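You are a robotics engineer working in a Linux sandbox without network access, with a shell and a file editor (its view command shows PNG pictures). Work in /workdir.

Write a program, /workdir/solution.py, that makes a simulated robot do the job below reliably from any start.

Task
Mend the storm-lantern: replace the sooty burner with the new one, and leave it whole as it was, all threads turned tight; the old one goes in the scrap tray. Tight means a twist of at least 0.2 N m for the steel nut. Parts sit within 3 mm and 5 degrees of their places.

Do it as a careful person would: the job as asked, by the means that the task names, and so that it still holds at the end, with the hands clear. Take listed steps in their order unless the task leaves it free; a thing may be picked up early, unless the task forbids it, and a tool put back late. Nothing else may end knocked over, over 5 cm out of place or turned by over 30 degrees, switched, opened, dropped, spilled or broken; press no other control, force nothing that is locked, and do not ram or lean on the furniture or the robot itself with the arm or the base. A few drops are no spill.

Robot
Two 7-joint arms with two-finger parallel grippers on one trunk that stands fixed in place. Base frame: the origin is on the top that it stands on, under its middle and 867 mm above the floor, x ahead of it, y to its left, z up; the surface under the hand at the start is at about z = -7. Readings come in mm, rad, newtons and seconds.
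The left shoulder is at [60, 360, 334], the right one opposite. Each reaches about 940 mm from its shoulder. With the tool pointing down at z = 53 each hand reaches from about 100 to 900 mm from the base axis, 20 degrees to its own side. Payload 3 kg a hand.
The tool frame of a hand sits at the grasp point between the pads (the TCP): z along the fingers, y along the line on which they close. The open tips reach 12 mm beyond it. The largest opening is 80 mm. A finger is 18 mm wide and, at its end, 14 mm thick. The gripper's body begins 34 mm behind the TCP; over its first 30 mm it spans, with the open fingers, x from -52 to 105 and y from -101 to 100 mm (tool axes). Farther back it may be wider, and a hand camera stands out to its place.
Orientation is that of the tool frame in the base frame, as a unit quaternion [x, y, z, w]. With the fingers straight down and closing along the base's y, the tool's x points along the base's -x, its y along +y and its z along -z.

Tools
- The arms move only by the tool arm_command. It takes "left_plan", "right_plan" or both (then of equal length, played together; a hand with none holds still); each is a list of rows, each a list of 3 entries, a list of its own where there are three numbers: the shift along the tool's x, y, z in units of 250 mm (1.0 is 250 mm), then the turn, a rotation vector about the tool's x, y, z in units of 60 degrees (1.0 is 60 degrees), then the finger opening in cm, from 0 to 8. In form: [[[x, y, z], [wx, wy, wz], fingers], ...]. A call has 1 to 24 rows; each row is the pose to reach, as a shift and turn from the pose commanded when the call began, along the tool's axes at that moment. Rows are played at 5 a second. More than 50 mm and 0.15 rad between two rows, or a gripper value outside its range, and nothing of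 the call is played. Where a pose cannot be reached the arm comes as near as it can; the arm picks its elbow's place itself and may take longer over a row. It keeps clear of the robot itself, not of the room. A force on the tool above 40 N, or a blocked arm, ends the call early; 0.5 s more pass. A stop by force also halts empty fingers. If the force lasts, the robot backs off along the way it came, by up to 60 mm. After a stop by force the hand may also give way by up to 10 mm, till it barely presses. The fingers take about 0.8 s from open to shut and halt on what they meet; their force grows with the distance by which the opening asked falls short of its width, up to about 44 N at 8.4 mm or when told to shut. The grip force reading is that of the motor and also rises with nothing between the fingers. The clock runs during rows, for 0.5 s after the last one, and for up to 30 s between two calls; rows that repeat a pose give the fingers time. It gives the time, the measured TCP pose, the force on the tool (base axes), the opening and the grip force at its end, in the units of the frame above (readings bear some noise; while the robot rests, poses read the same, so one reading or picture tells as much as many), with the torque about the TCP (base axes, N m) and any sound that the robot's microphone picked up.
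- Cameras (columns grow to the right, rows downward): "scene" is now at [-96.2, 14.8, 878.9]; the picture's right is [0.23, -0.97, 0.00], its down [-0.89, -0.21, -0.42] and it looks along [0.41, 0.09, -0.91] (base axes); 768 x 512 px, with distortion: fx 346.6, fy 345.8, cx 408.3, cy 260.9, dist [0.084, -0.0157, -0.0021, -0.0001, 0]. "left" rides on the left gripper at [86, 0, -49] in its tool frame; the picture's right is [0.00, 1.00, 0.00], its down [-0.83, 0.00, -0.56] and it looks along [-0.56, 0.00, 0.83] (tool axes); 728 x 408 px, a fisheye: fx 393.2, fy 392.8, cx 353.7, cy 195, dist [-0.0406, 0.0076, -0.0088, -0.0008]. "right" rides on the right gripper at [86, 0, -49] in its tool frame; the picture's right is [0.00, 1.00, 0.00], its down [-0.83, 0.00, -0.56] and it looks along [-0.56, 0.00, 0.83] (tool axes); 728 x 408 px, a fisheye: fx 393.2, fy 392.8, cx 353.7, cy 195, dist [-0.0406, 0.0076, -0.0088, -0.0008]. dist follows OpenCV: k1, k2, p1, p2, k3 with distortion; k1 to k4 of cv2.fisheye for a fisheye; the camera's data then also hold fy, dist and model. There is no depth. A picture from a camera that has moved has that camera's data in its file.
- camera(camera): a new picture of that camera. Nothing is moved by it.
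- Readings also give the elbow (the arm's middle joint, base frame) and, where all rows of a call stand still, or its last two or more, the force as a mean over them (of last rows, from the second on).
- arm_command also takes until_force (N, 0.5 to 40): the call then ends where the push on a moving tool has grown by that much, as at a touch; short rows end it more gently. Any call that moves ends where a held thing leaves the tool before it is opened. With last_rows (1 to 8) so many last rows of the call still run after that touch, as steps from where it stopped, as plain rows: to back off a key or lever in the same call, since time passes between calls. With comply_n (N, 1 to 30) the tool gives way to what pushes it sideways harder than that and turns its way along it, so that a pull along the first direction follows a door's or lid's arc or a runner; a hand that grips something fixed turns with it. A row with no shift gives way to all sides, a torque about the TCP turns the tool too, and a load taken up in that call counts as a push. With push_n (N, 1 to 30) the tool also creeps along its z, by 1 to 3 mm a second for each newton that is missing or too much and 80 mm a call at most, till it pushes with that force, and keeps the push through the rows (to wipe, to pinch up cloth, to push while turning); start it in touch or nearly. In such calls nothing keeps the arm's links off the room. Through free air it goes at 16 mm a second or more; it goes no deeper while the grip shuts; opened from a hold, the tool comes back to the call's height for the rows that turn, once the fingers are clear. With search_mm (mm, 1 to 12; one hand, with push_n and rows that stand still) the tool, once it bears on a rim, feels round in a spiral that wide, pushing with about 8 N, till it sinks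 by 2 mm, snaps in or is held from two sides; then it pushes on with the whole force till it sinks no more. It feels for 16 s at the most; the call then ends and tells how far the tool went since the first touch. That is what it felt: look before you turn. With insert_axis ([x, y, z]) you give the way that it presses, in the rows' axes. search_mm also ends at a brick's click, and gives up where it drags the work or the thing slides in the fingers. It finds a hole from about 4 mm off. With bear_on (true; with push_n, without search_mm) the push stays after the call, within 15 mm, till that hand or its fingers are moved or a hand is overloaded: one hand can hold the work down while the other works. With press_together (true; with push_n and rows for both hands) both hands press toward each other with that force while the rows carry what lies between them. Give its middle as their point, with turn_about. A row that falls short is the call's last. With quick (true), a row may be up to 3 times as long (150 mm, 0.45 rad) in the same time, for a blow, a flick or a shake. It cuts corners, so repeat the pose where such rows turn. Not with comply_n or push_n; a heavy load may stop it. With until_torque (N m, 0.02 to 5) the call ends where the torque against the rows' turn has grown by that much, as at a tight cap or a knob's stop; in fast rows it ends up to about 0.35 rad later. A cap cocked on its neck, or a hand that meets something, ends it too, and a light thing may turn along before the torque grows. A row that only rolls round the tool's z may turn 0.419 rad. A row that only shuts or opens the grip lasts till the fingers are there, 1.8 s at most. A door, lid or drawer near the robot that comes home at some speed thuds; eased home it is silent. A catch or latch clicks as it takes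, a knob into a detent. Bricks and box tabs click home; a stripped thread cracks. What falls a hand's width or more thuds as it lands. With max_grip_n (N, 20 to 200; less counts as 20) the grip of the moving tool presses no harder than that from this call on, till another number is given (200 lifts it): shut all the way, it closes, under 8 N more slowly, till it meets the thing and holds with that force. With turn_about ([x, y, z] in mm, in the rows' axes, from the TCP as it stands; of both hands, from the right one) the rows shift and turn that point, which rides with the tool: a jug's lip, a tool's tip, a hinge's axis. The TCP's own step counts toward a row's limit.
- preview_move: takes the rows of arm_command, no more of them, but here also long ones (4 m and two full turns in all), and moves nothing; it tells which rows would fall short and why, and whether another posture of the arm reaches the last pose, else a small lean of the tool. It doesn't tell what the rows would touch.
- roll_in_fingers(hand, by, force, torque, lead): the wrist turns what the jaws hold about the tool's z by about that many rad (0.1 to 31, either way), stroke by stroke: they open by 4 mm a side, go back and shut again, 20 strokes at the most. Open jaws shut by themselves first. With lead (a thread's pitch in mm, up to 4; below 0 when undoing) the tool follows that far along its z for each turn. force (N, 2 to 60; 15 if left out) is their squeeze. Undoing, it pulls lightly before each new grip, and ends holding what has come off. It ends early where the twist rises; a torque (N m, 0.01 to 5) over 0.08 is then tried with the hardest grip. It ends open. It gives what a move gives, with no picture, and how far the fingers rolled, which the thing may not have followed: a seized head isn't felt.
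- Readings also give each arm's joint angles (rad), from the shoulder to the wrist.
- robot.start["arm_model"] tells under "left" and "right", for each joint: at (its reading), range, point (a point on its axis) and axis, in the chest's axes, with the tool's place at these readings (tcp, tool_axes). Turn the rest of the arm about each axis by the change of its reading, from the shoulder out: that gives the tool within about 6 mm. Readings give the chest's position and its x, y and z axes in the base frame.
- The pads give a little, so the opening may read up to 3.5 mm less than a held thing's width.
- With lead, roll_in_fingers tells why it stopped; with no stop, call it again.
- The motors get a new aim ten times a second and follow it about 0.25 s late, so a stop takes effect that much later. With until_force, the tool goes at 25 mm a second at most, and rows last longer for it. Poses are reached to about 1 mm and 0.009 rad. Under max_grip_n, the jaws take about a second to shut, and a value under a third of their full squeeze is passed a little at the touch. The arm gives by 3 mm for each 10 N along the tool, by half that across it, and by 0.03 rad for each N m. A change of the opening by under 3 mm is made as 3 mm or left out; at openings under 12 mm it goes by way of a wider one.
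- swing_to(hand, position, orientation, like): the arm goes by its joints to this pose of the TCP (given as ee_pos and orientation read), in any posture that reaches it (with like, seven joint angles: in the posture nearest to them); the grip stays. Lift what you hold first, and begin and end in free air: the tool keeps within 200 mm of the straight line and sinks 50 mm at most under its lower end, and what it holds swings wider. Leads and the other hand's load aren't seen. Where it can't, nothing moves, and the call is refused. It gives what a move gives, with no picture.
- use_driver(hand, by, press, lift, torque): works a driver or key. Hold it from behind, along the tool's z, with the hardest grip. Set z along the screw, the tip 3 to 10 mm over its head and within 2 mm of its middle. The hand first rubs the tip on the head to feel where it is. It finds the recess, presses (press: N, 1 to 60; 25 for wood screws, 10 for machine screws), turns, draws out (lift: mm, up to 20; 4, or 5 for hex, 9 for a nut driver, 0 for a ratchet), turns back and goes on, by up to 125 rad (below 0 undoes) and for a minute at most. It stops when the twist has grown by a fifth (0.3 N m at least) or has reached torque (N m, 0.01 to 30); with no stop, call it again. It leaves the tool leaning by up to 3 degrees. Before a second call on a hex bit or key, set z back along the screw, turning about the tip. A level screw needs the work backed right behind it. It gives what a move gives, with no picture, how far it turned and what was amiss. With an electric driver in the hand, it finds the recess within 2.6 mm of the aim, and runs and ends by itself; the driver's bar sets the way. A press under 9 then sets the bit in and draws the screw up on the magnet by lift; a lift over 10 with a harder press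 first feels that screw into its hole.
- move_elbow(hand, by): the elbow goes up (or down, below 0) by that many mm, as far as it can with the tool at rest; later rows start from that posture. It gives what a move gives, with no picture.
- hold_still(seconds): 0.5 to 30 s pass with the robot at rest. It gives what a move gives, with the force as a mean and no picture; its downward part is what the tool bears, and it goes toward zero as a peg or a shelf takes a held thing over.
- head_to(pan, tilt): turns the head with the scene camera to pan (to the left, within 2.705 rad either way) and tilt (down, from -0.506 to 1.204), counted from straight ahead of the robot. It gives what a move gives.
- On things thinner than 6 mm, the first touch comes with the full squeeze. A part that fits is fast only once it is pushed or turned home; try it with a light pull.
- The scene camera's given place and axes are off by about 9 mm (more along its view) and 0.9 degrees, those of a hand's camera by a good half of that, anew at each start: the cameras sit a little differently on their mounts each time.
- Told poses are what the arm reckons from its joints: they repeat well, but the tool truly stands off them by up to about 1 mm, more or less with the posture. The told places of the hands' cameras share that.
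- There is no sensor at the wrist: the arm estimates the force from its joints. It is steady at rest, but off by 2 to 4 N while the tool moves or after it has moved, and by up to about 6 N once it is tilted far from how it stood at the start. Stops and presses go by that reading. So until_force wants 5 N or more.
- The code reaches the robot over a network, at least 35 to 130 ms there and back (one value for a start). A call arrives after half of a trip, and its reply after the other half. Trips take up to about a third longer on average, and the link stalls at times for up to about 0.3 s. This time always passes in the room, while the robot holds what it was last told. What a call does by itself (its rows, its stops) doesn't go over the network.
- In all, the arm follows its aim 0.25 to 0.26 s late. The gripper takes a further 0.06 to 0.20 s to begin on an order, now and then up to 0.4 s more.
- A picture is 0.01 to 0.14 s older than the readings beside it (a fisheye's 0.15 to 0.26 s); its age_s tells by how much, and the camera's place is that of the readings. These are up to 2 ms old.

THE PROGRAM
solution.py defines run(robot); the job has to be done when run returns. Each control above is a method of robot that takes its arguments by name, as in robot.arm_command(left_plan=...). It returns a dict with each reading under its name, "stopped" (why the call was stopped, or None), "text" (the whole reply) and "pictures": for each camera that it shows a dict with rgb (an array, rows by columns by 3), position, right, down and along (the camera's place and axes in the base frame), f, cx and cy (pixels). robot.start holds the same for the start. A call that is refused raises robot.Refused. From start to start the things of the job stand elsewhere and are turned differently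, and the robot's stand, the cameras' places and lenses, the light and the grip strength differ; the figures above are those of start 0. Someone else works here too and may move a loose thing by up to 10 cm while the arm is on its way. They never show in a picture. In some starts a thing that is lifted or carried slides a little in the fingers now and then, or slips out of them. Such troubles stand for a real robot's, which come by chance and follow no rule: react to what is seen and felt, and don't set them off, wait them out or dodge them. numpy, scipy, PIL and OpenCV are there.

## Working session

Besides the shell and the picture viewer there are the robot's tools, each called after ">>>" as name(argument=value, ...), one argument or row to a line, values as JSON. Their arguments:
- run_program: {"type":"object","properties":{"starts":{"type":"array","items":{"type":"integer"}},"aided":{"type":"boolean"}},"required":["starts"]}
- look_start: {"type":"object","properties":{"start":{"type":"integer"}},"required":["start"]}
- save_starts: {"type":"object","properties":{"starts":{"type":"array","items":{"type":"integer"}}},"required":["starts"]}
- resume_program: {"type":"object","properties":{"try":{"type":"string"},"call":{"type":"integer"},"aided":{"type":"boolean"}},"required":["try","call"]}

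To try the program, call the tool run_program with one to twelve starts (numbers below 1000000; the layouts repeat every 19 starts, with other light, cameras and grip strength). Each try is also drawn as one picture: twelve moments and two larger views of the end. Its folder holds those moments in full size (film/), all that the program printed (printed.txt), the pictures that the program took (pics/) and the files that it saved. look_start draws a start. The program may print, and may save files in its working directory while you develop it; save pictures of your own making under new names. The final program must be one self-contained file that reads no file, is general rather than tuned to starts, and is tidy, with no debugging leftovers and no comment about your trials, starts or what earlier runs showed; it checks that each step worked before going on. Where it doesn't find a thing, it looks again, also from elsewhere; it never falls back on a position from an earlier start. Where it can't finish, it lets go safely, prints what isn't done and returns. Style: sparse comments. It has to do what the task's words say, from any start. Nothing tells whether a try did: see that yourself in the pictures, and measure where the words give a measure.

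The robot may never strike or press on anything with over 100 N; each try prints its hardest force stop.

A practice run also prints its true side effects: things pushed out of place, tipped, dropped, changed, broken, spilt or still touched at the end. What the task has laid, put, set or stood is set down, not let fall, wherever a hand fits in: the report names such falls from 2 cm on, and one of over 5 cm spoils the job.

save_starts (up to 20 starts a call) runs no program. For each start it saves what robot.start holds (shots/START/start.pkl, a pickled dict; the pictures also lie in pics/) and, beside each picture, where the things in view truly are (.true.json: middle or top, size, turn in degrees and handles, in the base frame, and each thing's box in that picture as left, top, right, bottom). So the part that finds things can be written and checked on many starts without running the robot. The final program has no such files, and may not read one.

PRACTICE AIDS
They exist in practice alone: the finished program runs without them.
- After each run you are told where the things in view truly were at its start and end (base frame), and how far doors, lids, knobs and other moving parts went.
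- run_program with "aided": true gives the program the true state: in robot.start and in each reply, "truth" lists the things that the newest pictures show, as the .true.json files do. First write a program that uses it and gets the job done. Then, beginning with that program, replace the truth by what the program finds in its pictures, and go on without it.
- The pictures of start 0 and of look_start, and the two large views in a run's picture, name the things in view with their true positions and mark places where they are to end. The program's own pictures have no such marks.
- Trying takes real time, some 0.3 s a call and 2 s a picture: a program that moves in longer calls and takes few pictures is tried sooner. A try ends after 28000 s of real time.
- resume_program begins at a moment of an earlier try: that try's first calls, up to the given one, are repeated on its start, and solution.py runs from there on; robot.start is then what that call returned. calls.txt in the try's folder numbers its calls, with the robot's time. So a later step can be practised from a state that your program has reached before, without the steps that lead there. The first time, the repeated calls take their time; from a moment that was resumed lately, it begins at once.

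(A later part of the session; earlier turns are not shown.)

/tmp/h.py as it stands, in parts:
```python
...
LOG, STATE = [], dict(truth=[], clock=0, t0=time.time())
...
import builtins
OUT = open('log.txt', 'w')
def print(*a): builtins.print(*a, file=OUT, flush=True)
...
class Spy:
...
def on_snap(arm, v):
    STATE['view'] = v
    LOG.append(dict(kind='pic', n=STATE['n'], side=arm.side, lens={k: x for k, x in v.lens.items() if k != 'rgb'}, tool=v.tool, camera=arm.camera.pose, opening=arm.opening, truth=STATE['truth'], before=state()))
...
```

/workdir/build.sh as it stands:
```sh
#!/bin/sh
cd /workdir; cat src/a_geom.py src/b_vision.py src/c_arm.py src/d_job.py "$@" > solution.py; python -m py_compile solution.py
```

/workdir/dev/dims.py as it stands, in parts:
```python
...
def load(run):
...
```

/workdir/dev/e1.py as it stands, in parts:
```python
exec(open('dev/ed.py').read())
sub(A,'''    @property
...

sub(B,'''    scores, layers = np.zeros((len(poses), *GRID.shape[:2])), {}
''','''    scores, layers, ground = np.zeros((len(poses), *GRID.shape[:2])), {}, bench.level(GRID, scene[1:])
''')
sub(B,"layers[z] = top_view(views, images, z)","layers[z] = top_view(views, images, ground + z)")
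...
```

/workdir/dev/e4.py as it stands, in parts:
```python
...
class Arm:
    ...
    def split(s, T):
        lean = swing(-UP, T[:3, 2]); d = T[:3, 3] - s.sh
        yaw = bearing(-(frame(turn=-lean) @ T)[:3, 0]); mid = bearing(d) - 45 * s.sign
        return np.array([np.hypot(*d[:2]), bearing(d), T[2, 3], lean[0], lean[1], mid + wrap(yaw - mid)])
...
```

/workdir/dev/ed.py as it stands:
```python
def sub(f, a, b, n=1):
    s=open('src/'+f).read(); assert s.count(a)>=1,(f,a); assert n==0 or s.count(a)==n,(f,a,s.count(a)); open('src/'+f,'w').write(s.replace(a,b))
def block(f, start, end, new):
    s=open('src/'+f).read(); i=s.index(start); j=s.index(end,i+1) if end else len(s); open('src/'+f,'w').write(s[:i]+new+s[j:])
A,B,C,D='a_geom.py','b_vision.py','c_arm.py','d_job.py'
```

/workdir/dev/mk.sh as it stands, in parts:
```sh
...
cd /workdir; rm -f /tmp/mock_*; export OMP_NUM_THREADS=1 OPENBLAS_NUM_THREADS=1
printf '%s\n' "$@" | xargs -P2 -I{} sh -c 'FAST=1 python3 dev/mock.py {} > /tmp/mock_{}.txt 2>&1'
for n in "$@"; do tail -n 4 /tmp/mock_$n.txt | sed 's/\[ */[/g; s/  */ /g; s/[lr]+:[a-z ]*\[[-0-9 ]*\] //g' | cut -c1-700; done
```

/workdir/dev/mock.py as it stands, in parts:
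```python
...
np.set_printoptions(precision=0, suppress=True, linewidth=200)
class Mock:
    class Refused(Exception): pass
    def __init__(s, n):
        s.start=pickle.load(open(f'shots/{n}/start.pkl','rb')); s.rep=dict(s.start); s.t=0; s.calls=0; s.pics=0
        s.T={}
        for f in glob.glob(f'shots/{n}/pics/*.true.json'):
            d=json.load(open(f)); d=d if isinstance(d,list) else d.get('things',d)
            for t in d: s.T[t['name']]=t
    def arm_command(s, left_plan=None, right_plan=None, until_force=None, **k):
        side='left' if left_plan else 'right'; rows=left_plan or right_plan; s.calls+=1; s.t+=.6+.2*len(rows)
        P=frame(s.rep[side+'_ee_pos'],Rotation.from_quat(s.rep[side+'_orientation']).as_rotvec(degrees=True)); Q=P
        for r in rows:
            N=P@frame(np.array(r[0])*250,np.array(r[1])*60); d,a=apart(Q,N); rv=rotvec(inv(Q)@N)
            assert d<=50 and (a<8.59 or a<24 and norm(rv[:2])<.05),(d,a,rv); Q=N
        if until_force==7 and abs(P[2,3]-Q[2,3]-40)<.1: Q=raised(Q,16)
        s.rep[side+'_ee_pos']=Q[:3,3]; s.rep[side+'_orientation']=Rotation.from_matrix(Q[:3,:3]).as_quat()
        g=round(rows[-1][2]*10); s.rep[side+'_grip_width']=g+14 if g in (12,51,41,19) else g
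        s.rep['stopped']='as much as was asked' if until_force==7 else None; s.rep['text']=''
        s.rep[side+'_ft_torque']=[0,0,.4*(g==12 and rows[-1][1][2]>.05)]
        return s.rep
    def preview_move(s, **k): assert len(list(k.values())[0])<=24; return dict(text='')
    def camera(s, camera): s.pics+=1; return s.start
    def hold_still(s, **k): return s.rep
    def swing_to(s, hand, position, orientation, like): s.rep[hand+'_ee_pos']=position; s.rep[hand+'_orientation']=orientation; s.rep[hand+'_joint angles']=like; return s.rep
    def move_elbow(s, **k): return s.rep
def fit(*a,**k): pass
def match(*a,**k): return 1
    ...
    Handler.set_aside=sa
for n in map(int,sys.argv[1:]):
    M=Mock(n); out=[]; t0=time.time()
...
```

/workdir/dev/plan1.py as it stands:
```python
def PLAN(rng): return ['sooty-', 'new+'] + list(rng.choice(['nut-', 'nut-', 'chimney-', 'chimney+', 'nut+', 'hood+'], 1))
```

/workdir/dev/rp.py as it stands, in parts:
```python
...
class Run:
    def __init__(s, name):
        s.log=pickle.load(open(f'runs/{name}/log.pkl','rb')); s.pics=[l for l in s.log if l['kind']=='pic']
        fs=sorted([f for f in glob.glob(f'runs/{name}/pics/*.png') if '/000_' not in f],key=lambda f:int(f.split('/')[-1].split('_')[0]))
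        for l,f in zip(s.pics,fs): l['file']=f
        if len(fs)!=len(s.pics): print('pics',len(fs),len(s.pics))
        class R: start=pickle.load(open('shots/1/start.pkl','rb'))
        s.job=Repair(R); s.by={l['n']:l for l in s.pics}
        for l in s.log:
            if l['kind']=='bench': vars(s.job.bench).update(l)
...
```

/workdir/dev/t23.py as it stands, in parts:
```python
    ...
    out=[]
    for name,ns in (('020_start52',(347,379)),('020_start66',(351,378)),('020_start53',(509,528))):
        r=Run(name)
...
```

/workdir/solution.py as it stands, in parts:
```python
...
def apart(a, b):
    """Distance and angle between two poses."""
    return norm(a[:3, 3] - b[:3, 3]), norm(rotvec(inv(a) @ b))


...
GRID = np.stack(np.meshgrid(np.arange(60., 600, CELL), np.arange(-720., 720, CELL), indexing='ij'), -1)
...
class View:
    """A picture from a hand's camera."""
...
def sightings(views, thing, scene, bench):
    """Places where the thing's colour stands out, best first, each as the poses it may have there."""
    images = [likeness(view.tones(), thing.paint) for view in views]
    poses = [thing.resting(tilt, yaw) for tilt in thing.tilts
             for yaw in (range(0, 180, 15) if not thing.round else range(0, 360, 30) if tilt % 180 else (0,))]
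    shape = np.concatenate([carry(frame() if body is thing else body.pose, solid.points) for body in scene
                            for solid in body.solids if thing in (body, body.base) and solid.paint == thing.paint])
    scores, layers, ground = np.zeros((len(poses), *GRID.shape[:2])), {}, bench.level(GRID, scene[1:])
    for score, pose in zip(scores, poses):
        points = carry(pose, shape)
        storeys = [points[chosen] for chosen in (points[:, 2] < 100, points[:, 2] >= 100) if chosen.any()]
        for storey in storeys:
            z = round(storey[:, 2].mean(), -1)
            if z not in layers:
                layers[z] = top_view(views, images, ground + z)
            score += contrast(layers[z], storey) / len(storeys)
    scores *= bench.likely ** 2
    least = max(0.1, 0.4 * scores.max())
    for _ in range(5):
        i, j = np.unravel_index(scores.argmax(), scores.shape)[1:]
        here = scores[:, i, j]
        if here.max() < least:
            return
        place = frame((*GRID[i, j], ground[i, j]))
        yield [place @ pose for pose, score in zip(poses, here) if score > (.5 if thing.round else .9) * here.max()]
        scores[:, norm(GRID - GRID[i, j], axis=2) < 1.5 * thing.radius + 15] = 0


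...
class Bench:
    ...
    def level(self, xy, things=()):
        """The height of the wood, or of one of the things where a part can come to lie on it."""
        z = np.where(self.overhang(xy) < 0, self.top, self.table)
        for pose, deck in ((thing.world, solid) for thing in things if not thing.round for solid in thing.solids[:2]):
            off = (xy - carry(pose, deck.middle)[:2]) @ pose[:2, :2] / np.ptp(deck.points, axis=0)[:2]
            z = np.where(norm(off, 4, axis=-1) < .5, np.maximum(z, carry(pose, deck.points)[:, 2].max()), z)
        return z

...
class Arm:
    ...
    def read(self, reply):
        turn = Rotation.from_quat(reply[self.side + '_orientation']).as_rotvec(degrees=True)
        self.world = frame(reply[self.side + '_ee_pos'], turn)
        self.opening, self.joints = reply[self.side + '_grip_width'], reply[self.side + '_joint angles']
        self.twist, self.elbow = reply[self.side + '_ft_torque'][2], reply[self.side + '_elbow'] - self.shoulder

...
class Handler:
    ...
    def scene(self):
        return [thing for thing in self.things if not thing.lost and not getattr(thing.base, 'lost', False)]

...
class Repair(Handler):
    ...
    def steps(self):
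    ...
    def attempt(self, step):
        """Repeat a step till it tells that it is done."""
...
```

```bash
cd /workdir && python3 - <<'EOF'
exec(open('dev/ed.py').read())
sub(B,"""    scores, layers, ground = np.zeros((len(poses), *GRID.shape[:2])), {}, bench.level(GRID, scene[1:])
""","""    scores, layers = np.zeros((len(poses), *GRID.shape[:2])), {}
    ground = bench.level(GRID, scene[1:] if isinstance(thing, Part) else ())
""")
EOF
cat > dev/smoke.py <<'EOF'
# real vision on logged pictures + mock arm, with the hook: get_bearings, then the dropped-sooty recovery of 020_start66
import sys,pickle,glob,json,time,os
from PIL import Image
src=open('solution.py').read().replace("open('log.txt', 'w')","open('/tmp/log.txt', 'w')"); exec(src)
m=open('dev/mock.py').read(); exec(m[m.index('class Mock'):m.index('def fit(')])
name='020_start66'; L=pickle.load(open(f'runs/{name}/log.pkl','rb')); P=[l for l in L if l['kind']=='pic']
fs=sorted([f for f in glob.glob(f'runs/{name}/pics/*.png') if '/000_' not in f],key=lambda f:int(f.split('/')[-1].split('_')[0]))
for l,f in zip(P,fs): l['file']=f
span=[0,100]
def snap(arm):
    l=min((l for l in P if l['side']==arm.side and span[0]<l['n']<span[1]),key=lambda l:sum(apart(l['tool'],arm.world)))
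    STATE['truth']=l['truth']; v=View(dict(l['lens'],rgb=np.array(Image.open(l['file']).convert('RGB'))),l['tool'],arm.camera,l['opening']); on_snap(arm,v); return v
Arm.snap=snap
j=Repair(Spy(Mock(9)))
for _,s in list(j.steps())[:2]: j.attempt(s)
span=[350,400]
for t,(n,p,b,lost) in zip(j.things,next(l for l in P if l['n']==351)['before']): t.pose,t.lost,t.base=p,lost,None
j.attempt(j.scrap)
EOF
cat dev/hook.py dev/fault.py > /tmp/h.py; echo "def PLAN(rng): return []" >> /tmp/h.py; ./build.sh /tmp/h.py; timeout 550 python3 dev/smoke.py 2>&1 | tail -8 | cut -c1-200; grep -v swing /tmp/log.txt | sed 's/  */ /g' | cut -c1-170 | head -50
```

```text
Traceback (most recent call last):
  File "/workdir/dev/smoke.py", line 18, in <module>
    j.attempt(j.scrap)
    ~~~~~~~~~^^^^^^^^^
  File "<string>", line 1590, in new
  File "<string>", line 1290, in attempt
Failure: it went wrong too often
 0.0 #1 left [380. -87.4 450. ] f [0.0, 0.2, 0.0] ['']
 0.0 #2 right [ 345.6 -530. 450. ] f [0.0, 0.0, 0.0] ['']
 0.0 DONE #2 draw_back [] real 0
 0.0 #3 right [ 380. -770. 450.] f [0.0, 0.0, 0.0] ['']
 0.0 #5 left [344. 160. 390.] f [0.0, 0.2, 0.0] ['']
 0.0 #7 left [344. 480. 390.] f [0.0, 0.2, 0.0] ['']
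 0.0 #9 left [380. 770. 450.] f [0.0, 0.2, 0.0] ['']
 0.0 #11 right [ 344. -480. 390.] f [0.0, 0.0, 0.0] ['']
 0.0 #12 right [ 344. -480. 420.] f [0.0, 0.0, 0.0] ['']
 0.0 #16 right [ 344. -480. 390.] f [0.0, 0.0, 0.0] ['']
 0.0 #17 right [ 344. -160. 390.] f [0.0, 0.0, 0.0] ['']
 0.0 find #18 4 s0.49 lantern [ 219 -134 95] err [-1.7 2.9 5.8] yaw -65 e0.2
 0.0 #19 right [ 217.3 -131.1 323.6] f [0.0, 0.0, 0.0] ['']
 0.0 find #20 1 s0.69 lantern [ 219 -134 95] err [-2. -4.1 3.2] yaw -65 e0.2
 0.0 located #20 lantern [ 219 -134 95] err [-2. -4.1 3.2] yaw -65 e0.2 s0.69
 0.0 #21 right [ 210.6 -100.7 247.1] f [0.0, 0.0, 0.0] ['']
 0.0 #23 right [245.9 -97.3 255.5] f [0.0, 0.0, 0.0] ['']
 0.0 #25 right [245.9 -97.3 255.5] f [0.0, 0.0, 0.0] ['']
 0.0 #27 right [245.9 -97.3 255.5] f [0.0, 0.0, 0.0] ['']
 0.0 #29 right [245.9 -97.3 255.5] f [0.0, 0.0, 0.0] ['']
 0.0 #31 right [ 400. -541.5 397. ] f [0.0, 0.0, 0.0] ['']
 0.0 #32 right [ 380. -770. 450.] f [0.0, 0.0, 0.0] ['']
 0.0 #34 left [267.2 -93.9 259.5] f [0.0, 0.2, 0.0] ['']
 0.0 #35 left [ 186.6 -120.9 243.6] f [0.0, 0.2, 0.0] ['']
 0.0 #36 left [ 186.6 -120.9 273.6] f [0.0, 0.2, 0.0] ['']
 0.0 #40 left [ 186.6 -120.9 243.6] f [0.0, 0.2, 0.0] ['']
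 0.0 #41 left [ 219.3 -134.6 252.1] f [0.0, 0.2, 0.0] ['']
 0.0 #43 left [ 219.3 -134.6 252.1] f [0.0, 0.2, 0.0] ['']
 0.0 #45 left [ 219.3 -134.6 252.1] f [0.0, 0.2, 0.0] ['']
 0.0 #47 left [ 219.3 -134.6 252.1] f [0.0, 0.2, 0.0] ['']
 0.0 calibrated [ 82.8 2.5 -35.3] [-27.4 -26.6 87.2] [ 86.1 -4.7 -41.9] [-27.9 -27.4 86.7] lantern [ 219 -134 95] err [ 0.8 -0.4 -0.1] yaw -65 e0.5
 0.0 find #48 4 s0.64 new burner [150 46 26] err [ 0.3 -0.2 -1.8]
 0.0 find #48 4 s0.75 scrap tray [ 312 -290 14] err [0.3 1. 1.5] yaw -148 e0.2
 0.0 #49 left [ 219.3 -134.6 272.1] f [0.0, 0.2, 0.0] ['']
 0.0 #50 left [400. 711.2 436.3] f [0.0, 0.2, 0.0] ['']
 0.0 #51 left [380. 770. 450.] f [0.0, 0.2, 0.0] ['']
 0.0 #53 right [187.8 40. 303.3] f [0.0, 0.0, 0.0] ['']
 0.0 #54 right [150.3 45.8 297.2] f [0.0, 0.0, 0.0] ['']
 0.0 #55 right [150.3 45.8 327.2] f [0.0, 0.0, 0.0] ['']
 0.0 #59 right [150.3 45.8 177.2] f [0.0, 0.0, 0.0] ['']
 0.0 find #59 1 s0.66 new burner [150 46 26] err [-0.2 -0.2 -1.3]
 0.0 located #59 new burner [150 46 26] err [-0.2 -0.2 -1.3] s0.66
 0.0 #60 right [150.3 45.8 297.2] f [0.0, 0.0, 0.0] ['']
 0.0 #61 right [ 400. -736.4 443.9] f [0.0, 0.0, 0.0] ['']
 0.0 #62 right [ 380. -770. 450.] f [0.0, 0.0, 0.0] ['']
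 0.0 #64 left [400. -19.4 362.7] f [0.0, 0.2, 0.0] ['']
 0.0 #65 left [ 312.3 -289. 330. ] f [0.0, 0.2, 0.0] ['']
 0.0 #66 left [ 312.3 -289. 360. ] f [0.0, 0.2, 0.0] ['']
 0.0 #70 left [ 312.3 -289. 156. ] f [0.0, 0.2, 0.0] ['']
 0.0 find #70 1 s0.79 scrap tray [ 312 -290 14] err [ 0.9 0.4 -0.2] yaw -148 e0.1
```

```bash
cd /workdir && grep -v -e swing -e "\[''\]" /tmp/log.txt | sed 's/  */ /g' | cut -c1-150 | sed -n '13,42p'
```

```text
 0.0 find #73 1 s0.49 sooty burner [ 223 -133 67] err [-5.9 -4.5 7. ] tilt 51/76
 0.0 find #76 1 s0.47 sooty burner [ 223 -133 67] err [-2.5 2.7 3.1] tilt 121/76
 0.0 located #76 sooty burner [ 223 -133 67] err [-2.5 2.7 3.1] tilt 121/76 s0.47
Trying again: no hand can get at the sooty burner
Trying again: no hand can get at the sooty burner
 0.0 find #80 1 s0.47 sooty burner [ 223 -133 67] err [-2.5 2.7 3.1] tilt 121/76
 0.0 located #80 sooty burner [ 223 -133 67] err [-2.5 2.7 3.1] tilt 121/76 s0.47
 0.0 FISH #84 sooty burner [ 223 -133 67] err [-4. 4. 5.5] tilt 90/76
 0.0 grip #85 l [ 218.2 -133.6 74.5] off [-0. 0. 0.] yaw -100 lean 0 w 33 gf 0.1 f [0. 0.2 0. ] elb 633 sooty burner [ 223 -133 67] err [-4. 4. 5.5] t
 0.0 FAULTS []
 0.0 watch #90 l scrap tray [ 311 -289 14] err [ 1.9 -0.6 0.1] yaw -148 e-0.2 s0.69 | sooty burner [ 223 -133 67] err [ 89.8 -151.7 28.3] tilt 90/76 s
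 0.0 find #97 1 s0.47 sooty burner [ 223 -133 67] err [-2.5 2.7 3.1] tilt 121/76
 0.0 find #101 1 s0.47 sooty burner [ 223 -133 67] err [-2.5 2.7 3.1] tilt 121/76
 0.0 located #101 sooty burner [ 223 -133 67] err [-2.5 2.7 3.1] tilt 121/76 s0.47
Trying again: no hand can get at the sooty burner
Trying again: no hand can get at the sooty burner
 0.0 find #101 1 s0.47 sooty burner [ 223 -133 67] err [-2.5 2.7 3.1] tilt 121/76
 0.0 located #101 sooty burner [ 223 -133 67] err [-2.5 2.7 3.1] tilt 121/76 s0.47
 0.0 FISH #105 sooty burner [ 223 -133 67] err [-4. 4. 5.5] tilt 90/76
 0.0 grip #106 l [ 218.2 -133.6 74.5] off [-0. -0. 0.] yaw -100 lean 0 w 33 gf 0.1 f [0. 0.2 0. ] elb 633 sooty burner [ 223 -133 67] err [-4. 4. 5.5]
 0.0 watch #111 l scrap tray [ 311 -289 14] err [ 2.2 -1.1 -0.5] yaw -148 e-0.2 s0.70 | sooty burner [ 223 -133 67] err [ 89.7 -151.9 27. ] tilt 90/76
 0.0 find #118 1 s0.47 sooty burner [ 223 -133 67] err [-2.5 2.7 3.1] tilt 121/76
 0.0 find #122 1 s0.47 sooty burner [ 223 -133 67] err [-2.5 2.7 3.1] tilt 121/76
 0.0 located #122 sooty burner [ 223 -133 67] err [-2.5 2.7 3.1] tilt 121/76 s0.47
Trying again: no hand can get at the sooty burner
Trying again: no hand can get at the sooty burner
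 0.0 find #122 1 s0.47 sooty burner [ 223 -133 67] err [-2.5 2.7 3.1] tilt 121/76
 0.0 located #122 sooty burner [ 223 -133 67] err [-2.5 2.7 3.1] tilt 121/76 s0.47
 0.0 FISH #126 sooty burner [ 223 -133 67] err [-4. 4. 5.5] tilt 90/76
 0.0 grip #127 l [ 218.2 -133.6 74.5] off [-0. -0. 0.] yaw -100 lean 0 w 33 gf 0.1 f [0. 0.2 0. ] elb 633 sooty burner [ 223 -133 67] err [-4. 4. 5.5]
```

```bash
cd /workdir && cat dev/hook.py dev/fault.py dev/plan1.py > /tmp/h.py && ./build.sh /tmp/h.py && cat > /tmp/ft.py <<'EOF'
import sys,os
os.environ['FAST']='1'
m=open('dev/mock.py').read(); i=m.index("for n in map(int,sys.argv[1:])")
exec(m[:i]); say=print
exec(open('dev/fault.py').read()); exec(open('dev/plan1.py').read())
sys.argv=['x','0']; exec(m[i:])
EOF
python3 /tmp/ft.py 2>&1 | cut -c1-160 | tail -8
```

```text
FAULTS ['sooty-', 'new+', np.str_('nut+')]
DROP new burner [330. 408. 130.]
DROP sooty burner [242. 142. 106.]
DROP nut [340. 380. 160.]
0 cpu 63 robot 524 calls 261 pics 87 r+:new [333 411] p10 r-:new [400 340] p10 r+:nut[231  88] r-:nut[340 380] r+:nut[253 196] r-:nut[400 300] r+:hood[242 142] 
```

>>> run_program(
  starts=[50,53,54,65,57,58,59,62,63,64],
  aided=true,
)

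```text
start 50: the program ran to its end; ended at 1470 s after 893 calls; force stops 0; side effects: none; picture: runs/023_start50/film.png
truly, at the start (base frame, mm): red lantern tank middle [237.0, -95.0, 98.0], turned -56.0 degrees; new burner middle [188.0, 38.0, 29.0], turned 54.0 degrees; glass chimney middle [237.0, -95.0, 110.0], turned -56.0 degrees; red lantern hood middle [237.0, -95.0, 178.0], turned -56.0 degrees; steel nut middle [206.0, -49.0, 178.0], turned -56.0 degrees; steel nut middle [267.0, -141.0, 178.0], turned -56.0 degrees; sooty burner middle [237.0, -95.0, 67.0], turned -56.0 degrees; scrap top [289.0, -254.0, 10.0], turned 78.0 degrees; nut cracker lever middle [680.0, -25.0, 203.0], turned to -75.0 degrees (shut -75.0, open 4.0); mug middle [529.0, -517.0, 43.0], turned -60.0 degrees; filter tap middle [677.0, -585.0, 184.0], turned to 0.0 degrees (shut 0.0, open 90.0); soda bottle middle [606.0, -252.0, 97.0], turned -80.0 degrees; pressing cup middle [646.0, 243.0, 198.0], slid to 82.0 (shut 0.0, open 82.0); wiping cloth middle [395.0, -579.0, -1.0], its own corners [[303.0, -511.0, 3.0], [326.0, -666.0, -1.0], [482.0, -645.0, 2.0], [458.0, -489.0, -1.0]], 100% lying open; pecan middle [598.0, -127.0, 7.0], turned 0.0 degrees; soda maker head middle [790.0, -340.0, 323.0], turned to 80.0 degrees (shut 0.0, open 80.0)
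truly, at the end (base frame, mm): red lantern tank middle [229.0, -99.0, 98.0], turned -57.0 degrees; new burner middle [230.0, -99.0, 67.0], turned 83.0 degrees; glass chimney middle [229.0, -100.0, 110.0], turned -55.0 degrees; red lantern hood middle [229.0, -100.0, 178.0], turned -57.0 degrees; steel nut middle [199.0, -53.0, 178.0], turned 52.0 degrees; steel nut middle [259.0, -146.0, 178.0], turned 164.0 degrees; sooty burner middle [275.0, -261.0, 30.0], turned 2.0 degrees; scrap top [286.0, -254.0, 10.0], turned 79.0 degrees; water jug middle [509.0, -707.0, 72.0], turned 70.0 degrees; wind-up lamp switch middle [662.0, -771.0, 129.0], turned to -11.0 degrees (shut -11.0, open 11.0); filter tap middle [677.0, -585.0, 184.0], turned to 0.0 degrees (shut 0.0, open 90.0)
truly, parts that move: nut cracker lever turns from -75 (shut) to 4 (open) degrees: -75 at the start, -75 to -75 on the way, -75 at the end; filter tap turns from 0 (shut) to 90 (open) degrees: 0 at the start, 0 to 0 on the way, 0 at the end; pressing cup slides from 0 (shut) to 82 (open) mm: 82 at the start, 82 to 82 on the way, 82 at the end; soda maker head turns from 0 (shut) to 80 (open) degrees: 80 at the start, 80 to 80 on the way, 80 at the end; wind-up lamp switch turns from -11 (shut) to 11 (open) degrees: -11 at the start, -11 to -11 on the way, -11 at the end

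start 53: the program ran to its end; ended at 1566 s after 912 calls; force stops 0; side effects: none; picture: runs/023_start53/film.png
truly, at the start (base frame, mm): red lantern tank middle [230.0, 151.0, 94.0], turned -105.0 degrees; new burner middle [366.0, 363.0, 8.0], turned 18.0 degrees; glass chimney middle [230.0, 151.0, 105.0], turned -105.0 degrees; red lantern hood middle [230.0, 151.0, 174.0], turned -105.0 degrees; steel nut middle [244.0, 205.0, 174.0], turned -105.0 degrees; steel nut middle [216.0, 98.0, 174.0], turned -105.0 degrees; sooty burner middle [230.0, 151.0, 63.0], turned -105.0 degrees; scrap top [270.0, -164.0, 5.0], turned -89.0 degrees; nut cracker lever middle [680.0, 139.0, 198.0], turned to -75.0 degrees (shut -75.0, open 4.0); soda maker head middle [716.0, -193.0, 318.0], turned to 80.0 degrees (shut 0.0, open 80.0); pressing cup middle [709.0, 408.0, 193.0], slid to 82.0 (shut 0.0, open 82.0); soda bottle middle [557.0, -65.0, 92.0], turned -93.0 degrees; orange half middle [459.0, 480.0, 23.0], turned -93.0 degrees; orange half middle [522.0, 439.0, 23.0], turned -93.0 degrees; gas button middle [771.0, -195.0, 326.0], slid to -0.0 (shut 0.0, open 5.0); orange half middle [525.0, 514.0, 23.0], turned -93.0 degrees
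truly, at the end (base frame, mm): red lantern tank middle [226.0, 159.0, 94.0], turned -107.0 degrees; new burner middle [225.0, 159.0, 63.0], turned -43.0 degrees; glass chimney middle [225.0, 160.0, 105.0], turned -115.0 degrees; red lantern hood middle [226.0, 161.0, 174.0], turned -106.0 degrees; steel nut middle [241.0, 212.0, 174.0], turned 52.0 degrees; steel nut middle [210.0, 107.0, 174.0], turned 45.0 degrees; sooty burner middle [264.0, -166.0, 21.0], turned 122.0 degrees; scrap top [270.0, -164.0, 5.0], turned -89.0 degrees; wind-up lamp switch middle [494.0, -583.0, 125.0], turned to -11.0 degrees (shut -11.0, open 11.0); lamp crank middle [487.0, -719.0, 41.0], turned to -0.0 degrees (shut 0.0, open 360.0); coffee caddy middle [395.0, 663.0, 34.0], turned -93.0 degrees; coffee bean jar middle [529.0, 747.0, 42.0], turned -93.0 degrees; wind-up lamp middle [492.0, -613.0, 57.0], turned -93.0 degrees
truly, parts that move: nut cracker lever turns from -75 (shut) to 4 (open) degrees: -75 at the start, -75 to -75 on the way, -75 at the end; soda maker head turns from 0 (shut) to 80 (open) degrees: 80 at the start, 80 to 80 on the way, 80 at the end; pressing cup slides from 0 (shut) to 82 (open) mm: 82 at the start, 82 to 82 on the way, 82 at the end; gas button slides from 0 (shut) to 5 (open) mm: -0 at the start, -0 to -0 on the way, -0 at the end; wind-up lamp switch turns from -11 (shut) to 11 (open) degrees: -11 at the start, -11 to -11 on the way, -11 at the end; filter tap turns from 0 (shut) to 90 (open) degrees: 0 at the start, 0 to 0 on the way, 0 at the end; lamp crank turns from 0 (shut) to 360 (open) degrees: -0 at the start, -0 to -0 on the way, -0 at the end

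start 54: the program ran to its end; ended at 1851 s after 1024 calls; force stops 0; side effects: none; picture: runs/023_start54/film.png
truly, at the start (base frame, mm): red lantern tank middle [293.0, 372.0, 92.0], turned -96.0 degrees; new burner middle [438.0, 532.0, 14.0], turned -75.0 degrees; glass chimney middle [293.0, 372.0, 104.0], turned -96.0 degrees; red lantern hood middle [293.0, 372.0, 172.0], turned -96.0 degrees; steel nut middle [299.0, 427.0, 172.0], turned -96.0 degrees; steel nut middle [287.0, 317.0, 172.0], turned -96.0 degrees; sooty burner middle [293.0, 372.0, 61.0], turned -96.0 degrees; scrap top [302.0, 125.0, 4.0], turned -96.0 degrees; soda maker head middle [699.0, -4.0, 317.0], turned to 80.0 degrees (shut 0.0, open 80.0); gas button middle [753.0, -12.0, 325.0], slid to -0.0 (shut 0.0, open 5.0); filter top middle [651.0, -220.0, 341.0], turned -99.0 degrees; filter tap middle [513.0, -199.0, 178.0], turned to 0.0 degrees (shut 0.0, open 90.0); soda bottle middle [553.0, 139.0, 91.0], turned -99.0 degrees; filter crock middle [629.0, -216.0, 211.0], turned -99.0 degrees; nut cracker lever middle [697.0, 330.0, 197.0], turned to -75.0 degrees (shut -75.0, open 4.0); soda maker middle [691.0, -3.0, 156.0], turned -99.0 degrees
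truly, at the end (base frame, mm): red lantern tank middle [288.0, 382.0, 92.0], turned -89.0 degrees; new burner middle [380.0, 101.0, 14.0], turned -111.0 degrees; glass chimney middle [260.0, 261.0, 55.0], turned 114.0 degrees; red lantern hood middle [419.0, 240.0, 13.0], turned 180.0 degrees; steel nut middle [221.0, 101.0, 7.0], turned 0.0 degrees; steel nut middle [240.0, 200.0, 7.0], turned -25.0 degrees; sooty burner middle [292.0, 381.0, 64.0], turned 92.0 degrees; scrap top [302.0, 126.0, 4.0], turned -96.0 degrees; coffee caddy middle [468.0, 880.0, 33.0], turned -99.0 degrees
truly, parts that move: soda maker head turns from 0 (shut) to 80 (open) degrees: 80 at the start, 80 to 80 on the way, 80 at the end; gas button slides from 0 (shut) to 5 (open) mm: -0 at the start, -0 to -0 on the way, -0 at the end; filter tap turns from 0 (shut) to 90 (open) degrees: 0 at the start, 0 to 0 on the way, 0 at the end; nut cracker lever turns from -75 (shut) to 4 (open) degrees: -75 at the start, -75 to -75 on the way, -75 at the end; wind-up lamp switch turns from -11 (shut) to 11 (open) degrees: -11 at the start, -11 to -11 on the way, -11 at the end; lamp crank turns from 0 (shut) to 360 (open) degrees: -0 at the start, -0 to -0 on the way, -0 at the end; kitchen scale tare button slides from 0 (shut) to 2 (open) mm: -0 at the start, -0 to -0 on the way, -0 at the end; pressing cup slides from 0 (shut) to 82 (open) mm: 82 at the start, 82 to 82 on the way, 82 at the end

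start 65: the program ran to its end; ended at 925 s after 445 calls; force stops 0; side effects: none; picture: runs/023_start65/film.png
truly, at the start (base frame, mm): red lantern tank middle [276.0, 38.0, 93.0], turned -91.0 degrees; new burner middle [171.0, 290.0, 23.0], turned 152.0 degrees; glass chimney middle [276.0, 38.0, 104.0], turned -91.0 degrees; red lantern hood middle [276.0, 38.0, 173.0], turned -91.0 degrees; steel nut middle [276.0, 93.0, 173.0], turned -91.0 degrees; steel nut middle [275.0, -17.0, 173.0], turned -91.0 degrees; sooty burner middle [276.0, 38.0, 62.0], turned -91.0 degrees; scrap top [331.0, -131.0, 4.0], turned -83.0 degrees; nut cracker lever middle [645.0, 214.0, 197.0], turned to -75.0 degrees (shut -75.0, open 4.0); soda maker head middle [735.0, -108.0, 317.0], turned to 80.0 degrees (shut 0.0, open 80.0); filter top middle [747.0, -328.0, 341.0], turned -83.0 degrees; filter tap middle [608.0, -345.0, 178.0], turned to 0.0 degrees (shut 0.0, open 90.0); gas button middle [790.0, -101.0, 325.0], slid to -0.0 (shut 0.0, open 5.0); pressing cup middle [628.0, 484.0, 193.0], slid to 82.0 (shut 0.0, open 82.0); filter crock middle [724.0, -331.0, 211.0], turned -83.0 degrees; mug middle [464.0, -268.0, 37.0], turned -63.0 degrees
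truly, at the end (base frame, mm): red lantern tank middle [266.0, -74.0, 93.0], turned 83.0 degrees; new burner middle [280.0, 220.0, 23.0], turned -136.0 degrees; glass chimney middle [400.0, 60.0, 46.0], turned -146.0 degrees; red lantern hood middle [301.0, 100.0, 21.0], turned -150.0 degrees; steel nut middle [421.0, -140.0, -2.0], turned -54.0 degrees; steel nut middle [280.0, 36.0, 7.0], turned 53.0 degrees; sooty burner middle [265.0, -74.0, 62.0], turned 21.0 degrees; scrap top [365.0, -127.0, 4.0], turned -112.0 degrees; coffee bean jar middle [395.0, 788.0, 41.0], turned -83.0 degrees; coffee caddy middle [277.0, 683.0, 33.0], turned -83.0 degrees
truly, parts that move: nut cracker lever turns from -75 (shut) to 4 (open) degrees: -75 at the start, -75 to -75 on the way, -75 at the end; soda maker head turns from 0 (shut) to 80 (open) degrees: 80 at the start, 80 to 80 on the way, 80 at the end; filter tap turns from 0 (shut) to 90 (open) degrees: 0 at the start, 0 to 0 on the way, 0 at the end; gas button slides from 0 (shut) to 5 (open) mm: -0 at the start, -0 to -0 on the way, -0 at the end; pressing cup slides from 0 (shut) to 82 (open) mm: 82 at the start, 82 to 82 on the way, 82 at the end; wind-up lamp switch turns from -11 (shut) to 11 (open) degrees: -11 at the start, -11 to -11 on the way, -11 at the end; lamp crank turns from 0 (shut) to 360 (open) degrees: -0 at the start, -0 to -0 on the way, -0 at the end

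start 57: the program ran to its end; ended at 1509 s after 930 calls; force stops 0; side effects: none; picture: runs/023_start57/film.png
truly, at the start (base frame, mm): red lantern tank middle [242.0, 142.0, 99.0], turned -102.0 degrees; new burner middle [333.0, 411.0, 30.0], turned -168.0 degrees; glass chimney middle [242.0, 142.0, 111.0], turned -102.0 degrees; red lantern hood middle [242.0, 142.0, 179.0], turned -102.0 degrees; steel nut middle [253.0, 196.0, 179.0], turned -102.0 degrees; steel nut middle [230.0, 88.0, 179.0], turned -102.0 degrees; sooty burner middle [242.0, 142.0, 68.0], turned -102.0 degrees; scrap top [226.0, -105.0, 11.0], turned -102.0 degrees; nut cracker lever middle [696.0, 171.0, 204.0], turned to -75.0 degrees (shut -75.0, open 4.0); soda bottle middle [560.0, -25.0, 98.0], turned -96.0 degrees; soda maker head middle [711.0, -162.0, 324.0], turned to 80.0 degrees (shut 0.0, open 80.0); gas button middle [765.0, -168.0, 332.0], slid to -0.0 (shut 0.0, open 5.0); pressing cup middle [742.0, 438.0, 199.0], slid to 82.0 (shut 0.0, open 82.0); pecan middle [582.0, 43.0, 8.0], turned -16.0 degrees; orange half middle [496.0, 526.0, 29.0], turned -96.0 degrees; pecan middle [589.0, 98.0, 8.0], turned -16.0 degrees
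truly, at the end (base frame, mm): red lantern tank middle [239.0, 147.0, 99.0], turned -112.0 degrees; new burner middle [239.0, 146.0, 68.0], turned 145.0 degrees; glass chimney middle [240.0, 147.0, 111.0], turned -102.0 degrees; red lantern hood middle [240.0, 147.0, 179.0], turned -112.0 degrees; steel nut middle [260.0, 198.0, 179.0], turned 101.0 degrees; steel nut middle [219.0, 96.0, 179.0], turned 19.0 degrees; sooty burner middle [233.0, -105.0, 31.0], turned -79.0 degrees; scrap top [228.0, -106.0, 11.0], turned -102.0 degrees; wind-up lamp switch middle [463.0, -537.0, 130.0], turned to -11.0 degrees (shut -11.0, open 11.0); lamp crank middle [448.0, -673.0, 47.0], turned to -0.0 degrees (shut 0.0, open 360.0); coffee caddy middle [445.0, 712.0, 40.0], turned -96.0 degrees
truly, parts that move: nut cracker lever turns from -75 (shut) to 4 (open) degrees: -75 at the start, -75 to -75 on the way, -75 at the end; soda maker head turns from 0 (shut) to 80 (open) degrees: 80 at the start, 80 to 80 on the way, 80 at the end; gas button slides from 0 (shut) to 5 (open) mm: -0 at the start, -0 to -0 on the way, -0 at the end; pressing cup slides from 0 (shut) to 82 (open) mm: 82 at the start, 82 to 82 on the way, 82 at the end; wind-up lamp switch turns from -11 (shut) to 11 (open) degrees: -11 at the start, -11 to -11 on the way, -11 at the end; filter tap turns from 0 (shut) to 90 (open) degrees: 0 at the start, 0 to 0 on the way, 0 at the end; lamp crank turns from 0 (shut) to 360 (open) degrees: -0 at the start, -0 to -0 on the way, -0 at the end; kitchen scale tare button slides from 0 (shut) to 2 (open) mm: -0 at the start, -0 to -0 on the way, -0 at the end

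start 58: the program ran to its end; ended at 1123 s after 638 calls; force stops 0; side effects: none; picture: runs/023_start58/film.png
truly, at the start (base frame, mm): red lantern tank middle [248.0, -30.0, 98.0], turned -102.0 degrees; new burner middle [302.0, 185.0, 28.0], turned -39.0 degrees; glass chimney middle [248.0, -30.0, 109.0], turned -102.0 degrees; red lantern hood middle [248.0, -30.0, 178.0], turned -102.0 degrees; steel nut middle [259.0, 24.0, 178.0], turned -102.0 degrees; steel nut middle [237.0, -84.0, 178.0], turned -102.0 degrees; sooty burner middle [248.0, -30.0, 67.0], turned -102.0 degrees; scrap top [240.0, -207.0, 9.0], turned -110.0 degrees; nut cracker lever middle [660.0, 17.0, 202.0], turned to -75.0 degrees (shut -75.0, open 4.0); pressing cup middle [647.0, 287.0, 198.0], slid to 82.0 (shut 0.0, open 82.0); soda maker head middle [746.0, -306.0, 322.0], turned to 80.0 degrees (shut 0.0, open 80.0); filter tap middle [615.0, -541.0, 183.0], turned to 0.0 degrees (shut 0.0, open 90.0); filter top middle [754.0, -526.0, 346.0], turned -84.0 degrees; tumbler middle [601.0, 151.0, 39.0], turned -84.0 degrees; gas button middle [801.0, -300.0, 330.0], slid to -0.0 (shut 0.0, open 5.0); mug middle [472.0, -463.0, 42.0], turned -64.0 degrees
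truly, at the end (base frame, mm): red lantern tank middle [249.0, -30.0, 98.0], turned -101.0 degrees; new burner middle [249.0, -30.0, 67.0], turned 34.0 degrees; glass chimney middle [249.0, -29.0, 109.0], turned 93.0 degrees; red lantern hood middle [249.0, -30.0, 178.0], turned -102.0 degrees; steel nut middle [317.0, 74.0, 18.0], turned -6.0 degrees; steel nut middle [360.0, -319.0, 3.0], turned -20.0 degrees; sooty burner middle [380.0, -241.0, 19.0], turned -135.0 degrees; scrap top [240.0, -208.0, 9.0], turned -110.0 degrees; wind-up lamp switch middle [585.0, -725.0, 129.0], turned to -11.0 degrees (shut -11.0, open 11.0); water jug middle [438.0, -650.0, 71.0], turned 66.0 degrees; filter tap middle [615.0, -541.0, 183.0], turned to 0.0 degrees (shut 0.0, open 90.0); wind-up lamp middle [588.0, -755.0, 61.0], turned -84.0 degrees; coffee bean jar middle [418.0, 594.0, 46.0], turned -84.0 degrees
truly, parts that move: nut cracker lever turns from -75 (shut) to 4 (open) degrees: -75 at the start, -75 to -75 on the way, -75 at the end; pressing cup slides from 0 (shut) to 82 (open) mm: 82 at the start, 82 to 82 on the way, 82 at the end; soda maker head turns from 0 (shut) to 80 (open) degrees: 80 at the start, 80 to 80 on the way, 80 at the end; filter tap turns from 0 (shut) to 90 (open) degrees: 0 at the start, 0 to 0 on the way, 0 at the end; gas button slides from 0 (shut) to 5 (open) mm: -0 at the start, -0 to -0 on the way, -0 at the end; wind-up lamp switch turns from -11 (shut) to 11 (open) degrees: -11 at the start, -11 to -11 on the way, -11 at the end

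start 59: the program ran to its end; ended at 2086 s after 1376 calls; force stops 0; side effects: none; picture: runs/023_start59/film.png
truly, at the start (base frame, mm): red lantern tank middle [234.0, -165.0, 98.0], turned -130.0 degrees; new burner middle [218.0, 16.0, 28.0], turned 145.0 degrees; glass chimney middle [234.0, -165.0, 109.0], turned -130.0 degrees; red lantern hood middle [234.0, -165.0, 178.0], turned -130.0 degrees; steel nut middle [270.0, -123.0, 178.0], turned -130.0 degrees; steel nut middle [199.0, -208.0, 178.0], turned -130.0 degrees; sooty burner middle [234.0, -165.0, 67.0], turned -130.0 degrees; scrap top [276.0, -361.0, 9.0], turned -88.0 degrees; nut cracker lever middle [675.0, 0.0, 202.0], turned to -75.0 degrees (shut -75.0, open 4.0); filter tap middle [613.0, -557.0, 183.0], turned to 0.0 degrees (shut 0.0, open 90.0); filter top middle [753.0, -546.0, 346.0], turned -86.0 degrees; soda maker head middle [751.0, -326.0, 322.0], turned to 80.0 degrees (shut 0.0, open 80.0); pressing cup middle [671.0, 270.0, 198.0], slid to 82.0 (shut 0.0, open 82.0); water jug middle [432.0, -660.0, 71.0], turned 64.0 degrees; soda bottle middle [577.0, -218.0, 96.0], turned -86.0 degrees; filter crock middle [730.0, -548.0, 216.0], turned -86.0 degrees
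truly, at the end (base frame, mm): red lantern tank middle [234.0, -165.0, 98.0], turned -130.0 degrees; new burner middle [218.0, 16.0, 28.0], turned 145.0 degrees; glass chimney middle [234.0, -165.0, 109.0], turned -130.0 degrees; red lantern hood middle [234.0, -165.0, 178.0], turned -130.0 degrees; steel nut middle [270.0, -123.0, 178.0], turned -130.0 degrees; steel nut middle [199.0, -208.0, 178.0], turned -130.0 degrees; sooty burner middle [234.0, -165.0, 67.0], turned -130.0 degrees; scrap top [276.0, -361.0, 9.0], turned -88.0 degrees; wind-up lamp switch middle [578.0, -740.0, 129.0], turned to -11.0 degrees (shut -11.0, open 11.0); water jug middle [432.0, -660.0, 71.0], turned 64.0 degrees; filter tap middle [613.0, -557.0, 183.0], turned to 0.0 degrees (shut 0.0, open 90.0); wind-up lamp middle [579.0, -770.0, 61.0], turned -86.0 degrees
truly, parts that move: nut cracker lever turns from -75 (shut) to 4 (open) degrees: -75 at the start, -75 to -75 on the way, -75 at the end; filter tap turns from 0 (shut) to 90 (open) degrees: 0 at the start, 0 to 0 on the way, 0 at the end; soda maker head turns from 0 (shut) to 80 (open) degrees: 80 at the start, 80 to 80 on the way, 80 at the end; pressing cup slides from 0 (shut) to 82 (open) mm: 82 at the start, 82 to 82 on the way, 82 at the end; wind-up lamp switch turns from -11 (shut) to 11 (open) degrees: -11 at the start, -11 to -11 on the way, -11 at the end

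start 62: the program ran to its end; ended at 274 s after 112 calls; force stops 0; side effects: none; picture: runs/023_start62/film.png
truly, at the start (base frame, mm): red lantern tank middle [258.0, 32.0, 93.0], turned -114.0 degrees; new burner middle [182.0, 175.0, 23.0], turned 65.0 degrees; glass chimney middle [258.0, 32.0, 104.0], turned -114.0 degrees; red lantern hood middle [258.0, 32.0, 173.0], turned -114.0 degrees; steel nut middle [280.0, 82.0, 173.0], turned -114.0 degrees; steel nut middle [236.0, -19.0, 173.0], turned -114.0 degrees; sooty burner middle [258.0, 32.0, 62.0], turned -114.0 degrees; scrap top [296.0, -145.0, 4.0], turned -91.0 degrees; soda maker head middle [700.0, -178.0, 317.0], turned to 80.0 degrees (shut 0.0, open 80.0); gas button middle [755.0, -178.0, 325.0], slid to -0.0 (shut 0.0, open 5.0); nut cracker lever middle [654.0, 153.0, 197.0], turned to -75.0 degrees (shut -75.0, open 4.0); pressing cup middle [675.0, 423.0, 193.0], slid to 82.0 (shut 0.0, open 82.0); soda bottle middle [537.0, -55.0, 91.0], turned -91.0 degrees; filter top middle [681.0, -397.0, 341.0], turned -91.0 degrees; filter tap middle [541.0, -395.0, 178.0], turned to 0.0 degrees (shut 0.0, open 90.0); soda maker middle [692.0, -177.0, 156.0], turned -91.0 degrees
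truly, at the end (base frame, mm): red lantern tank middle [258.0, 32.0, 93.0], turned -114.0 degrees; new burner middle [110.0, 174.0, 8.0], turned 76.0 degrees; glass chimney middle [258.0, 32.0, 104.0], turned -114.0 degrees; red lantern hood middle [258.0, 32.0, 173.0], turned -114.0 degrees; steel nut middle [280.0, 82.0, 173.0], turned -114.0 degrees; steel nut middle [236.0, -19.0, 173.0], turned -114.0 degrees; sooty burner middle [258.0, 32.0, 62.0], turned -114.0 degrees; scrap top [296.0, -145.0, 4.0], turned -91.0 degrees; wind-up lamp switch middle [488.0, -574.0, 124.0], turned to -11.0 degrees (shut -11.0, open 11.0); lamp crank middle [485.0, -710.0, 40.0], turned to -0.0 degrees (shut 0.0, open 360.0); coffee bean jar middle [486.0, 756.0, 41.0], turned -91.0 degrees; coffee caddy middle [355.0, 669.0, 33.0], turned -91.0 degrees; wind-up lamp middle [487.0, -604.0, 56.0], turned -91.0 degrees
truly, parts that move: soda maker head turns from 0 (shut) to 80 (open) degrees: 80 at the start, 80 to 80 on the way, 80 at the end; gas button slides from 0 (shut) to 5 (open) mm: -0 at the start, -0 to -0 on the way, -0 at the end; nut cracker lever turns from -75 (shut) to 4 (open) degrees: -75 at the start, -75 to -75 on the way, -75 at the end; pressing cup slides from 0 (shut) to 82 (open) mm: 82 at the start, 82 to 82 on the way, 82 at the end; filter tap turns from 0 (shut) to 90 (open) degrees: 0 at the start, 0 to 0 on the way, 0 at the end; wind-up lamp switch turns from -11 (shut) to 11 (open) degrees: -11 at the start, -11 to -11 on the way, -11 at the end; lamp crank turns from 0 (shut) to 360 (open) degrees: -0 at the start, -0 to -0 on the way, -0 at the end

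start 63: the program ran to its end; ended at 1244 s after 701 calls; force stops 0; side effects: none; picture: runs/023_start63/film.png
truly, at the start (base frame, mm): red lantern tank middle [292.0, -80.0, 95.0], turned -91.0 degrees; new burner middle [214.0, 108.0, 26.0], turned 67.0 degrees; glass chimney middle [292.0, -80.0, 107.0], turned -91.0 degrees; red lantern hood middle [292.0, -80.0, 175.0], turned -91.0 degrees; steel nut middle [293.0, -25.0, 175.0], turned -91.0 degrees; steel nut middle [291.0, -135.0, 175.0], turned -91.0 degrees; sooty burner middle [292.0, -80.0, 64.0], turned -91.0 degrees; scrap top [363.0, -280.0, 7.0], turned -80.0 degrees; nut cracker lever middle [655.0, 83.0, 200.0], turned to -75.0 degrees (shut -75.0, open 4.0); filter tap middle [652.0, -476.0, 181.0], turned to 0.0 degrees (shut 0.0, open 90.0); soda maker head middle [765.0, -232.0, 320.0], turned to 80.0 degrees (shut 0.0, open 80.0); mug middle [504.0, -409.0, 40.0], turned -60.0 degrees; scrap tray middle [363.0, -280.0, 14.0], turned -80.0 degrees; soda bottle middle [581.0, -144.0, 94.0], turned -80.0 degrees; pressing cup middle [622.0, 352.0, 195.0], slid to 82.0 (shut 0.0, open 82.0); filter top middle [790.0, -451.0, 344.0], turned -80.0 degrees
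truly, at the end (base frame, mm): red lantern tank middle [291.0, -81.0, 95.0], turned -91.0 degrees; new burner middle [219.0, 97.0, 26.0], turned 62.0 degrees; glass chimney middle [259.0, -201.0, 58.0], turned -103.0 degrees; red lantern hood middle [380.0, 179.0, 16.0], turned 60.0 degrees; steel nut middle [380.0, 60.0, 1.0], turned 74.0 degrees; steel nut middle [280.0, -320.0, 10.0], turned 18.0 degrees; sooty burner middle [291.0, -80.0, 64.0], turned -91.0 degrees; scrap top [363.0, -280.0, 7.0], turned -80.0 degrees; wind-up lamp switch middle [636.0, -662.0, 126.0], turned to -11.0 degrees (shut -11.0, open 11.0); water jug middle [483.0, -598.0, 69.0], turned 70.0 degrees; coffee bean jar middle [371.0, 641.0, 44.0], turned -80.0 degrees
truly, parts that move: nut cracker lever turns from -75 (shut) to 4 (open) degrees: -75 at the start, -75 to -75 on the way, -75 at the end; filter tap turns from 0 (shut) to 90 (open) degrees: 0 at the start, 0 to 0 on the way, 0 at the end; soda maker head turns from 0 (shut) to 80 (open) degrees: 80 at the start, 80 to 80 on the way, 80 at the end; pressing cup slides from 0 (shut) to 82 (open) mm: 82 at the start, 82 to 82 on the way, 82 at the end; gas button slides from 0 (shut) to 5 (open) mm: -0 at the start, -0 to -0 on the way, -0 at the end; wind-up lamp switch turns from -11 (shut) to 11 (open) degrees: -11 at the start, -11 to -11 on the way, -11 at the end

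start 64: the program ran to its end; ended at 1630 s after 1013 calls; force stops 0; side effects: none; picture: runs/023_start64/film.png
truly, at the start (base frame, mm): red lantern tank middle [225.0, -183.0, 95.0], turned -69.0 degrees; new burner middle [169.0, -20.0, 25.0], turned -67.0 degrees; glass chimney middle [225.0, -183.0, 106.0], turned -69.0 degrees; red lantern hood middle [225.0, -183.0, 175.0], turned -69.0 degrees; steel nut middle [205.0, -132.0, 175.0], turned -69.0 degrees; steel nut middle [245.0, -235.0, 175.0], turned -69.0 degrees; sooty burner middle [225.0, -183.0, 64.0], turned -69.0 degrees; scrap top [275.0, -343.0, 6.0], turned -83.0 degrees; nut cracker lever middle [639.0, 10.0, 200.0], turned to -75.0 degrees (shut -75.0, open 4.0); soda maker head middle [731.0, -311.0, 319.0], turned to 80.0 degrees (shut 0.0, open 80.0); mug middle [460.0, -473.0, 39.0], turned -63.0 degrees; scrap tray middle [275.0, -343.0, 13.0], turned -83.0 degrees; filter tap middle [604.0, -549.0, 181.0], turned to 0.0 degrees (shut 0.0, open 90.0); wiping cloth middle [322.0, -526.0, -4.0], its own corners [[235.0, -453.0, 0.0], [249.0, -609.0, -4.0], [406.0, -597.0, -1.0], [391.0, -441.0, -4.0]], 100% lying open; gas button middle [785.0, -305.0, 328.0], slid to -0.0 (shut 0.0, open 5.0); pressing cup middle [622.0, 280.0, 195.0], slid to 82.0 (shut 0.0, open 82.0)
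truly, at the end (base frame, mm): red lantern tank middle [227.0, -185.0, 95.0], turned -76.0 degrees; new burner middle [227.0, -186.0, 64.0], turned 19.0 degrees; glass chimney middle [227.0, -187.0, 106.0], turned -74.0 degrees; red lantern hood middle [227.0, -186.0, 175.0], turned -76.0 degrees; steel nut middle [213.0, -132.0, 175.0], turned -91.0 degrees; steel nut middle [240.0, -239.0, 175.0], turned 90.0 degrees; sooty burner middle [275.0, -345.0, 29.0], turned -6.0 degrees; scrap top [274.0, -344.0, 6.0], turned -83.0 degrees; wind-up lamp switch middle [577.0, -734.0, 126.0], turned to -11.0 degrees (shut -11.0, open 11.0); water jug middle [429.0, -661.0, 68.0], turned 67.0 degrees; filter tap middle [604.0, -549.0, 181.0], turned to 0.0 degrees (shut 0.0, open 90.0); wind-up lamp middle [581.0, -763.0, 58.0], turned -83.0 degrees
truly, parts that move: nut cracker lever turns from -75 (shut) to 4 (open) degrees: -75 at the start, -75 to -75 on the way, -75 at the end; soda maker head turns from 0 (shut) to 80 (open) degrees: 80 at the start, 80 to 80 on the way, 80 at the end; filter tap turns from 0 (shut) to 90 (open) degrees: 0 at the start, 0 to 0 on the way, 0 at the end; gas button slides from 0 (shut) to 5 (open) mm: -0 at the start, -0 to -0 on the way, -0 at the end; pressing cup slides from 0 (shut) to 82 (open) mm: 82 at the start, 82 to 82 on the way, 82 at the end; wind-up lamp switch turns from -11 (shut) to 11 (open) degrees: -11 at the start, -11 to -11 on the way, -11 at the end
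```

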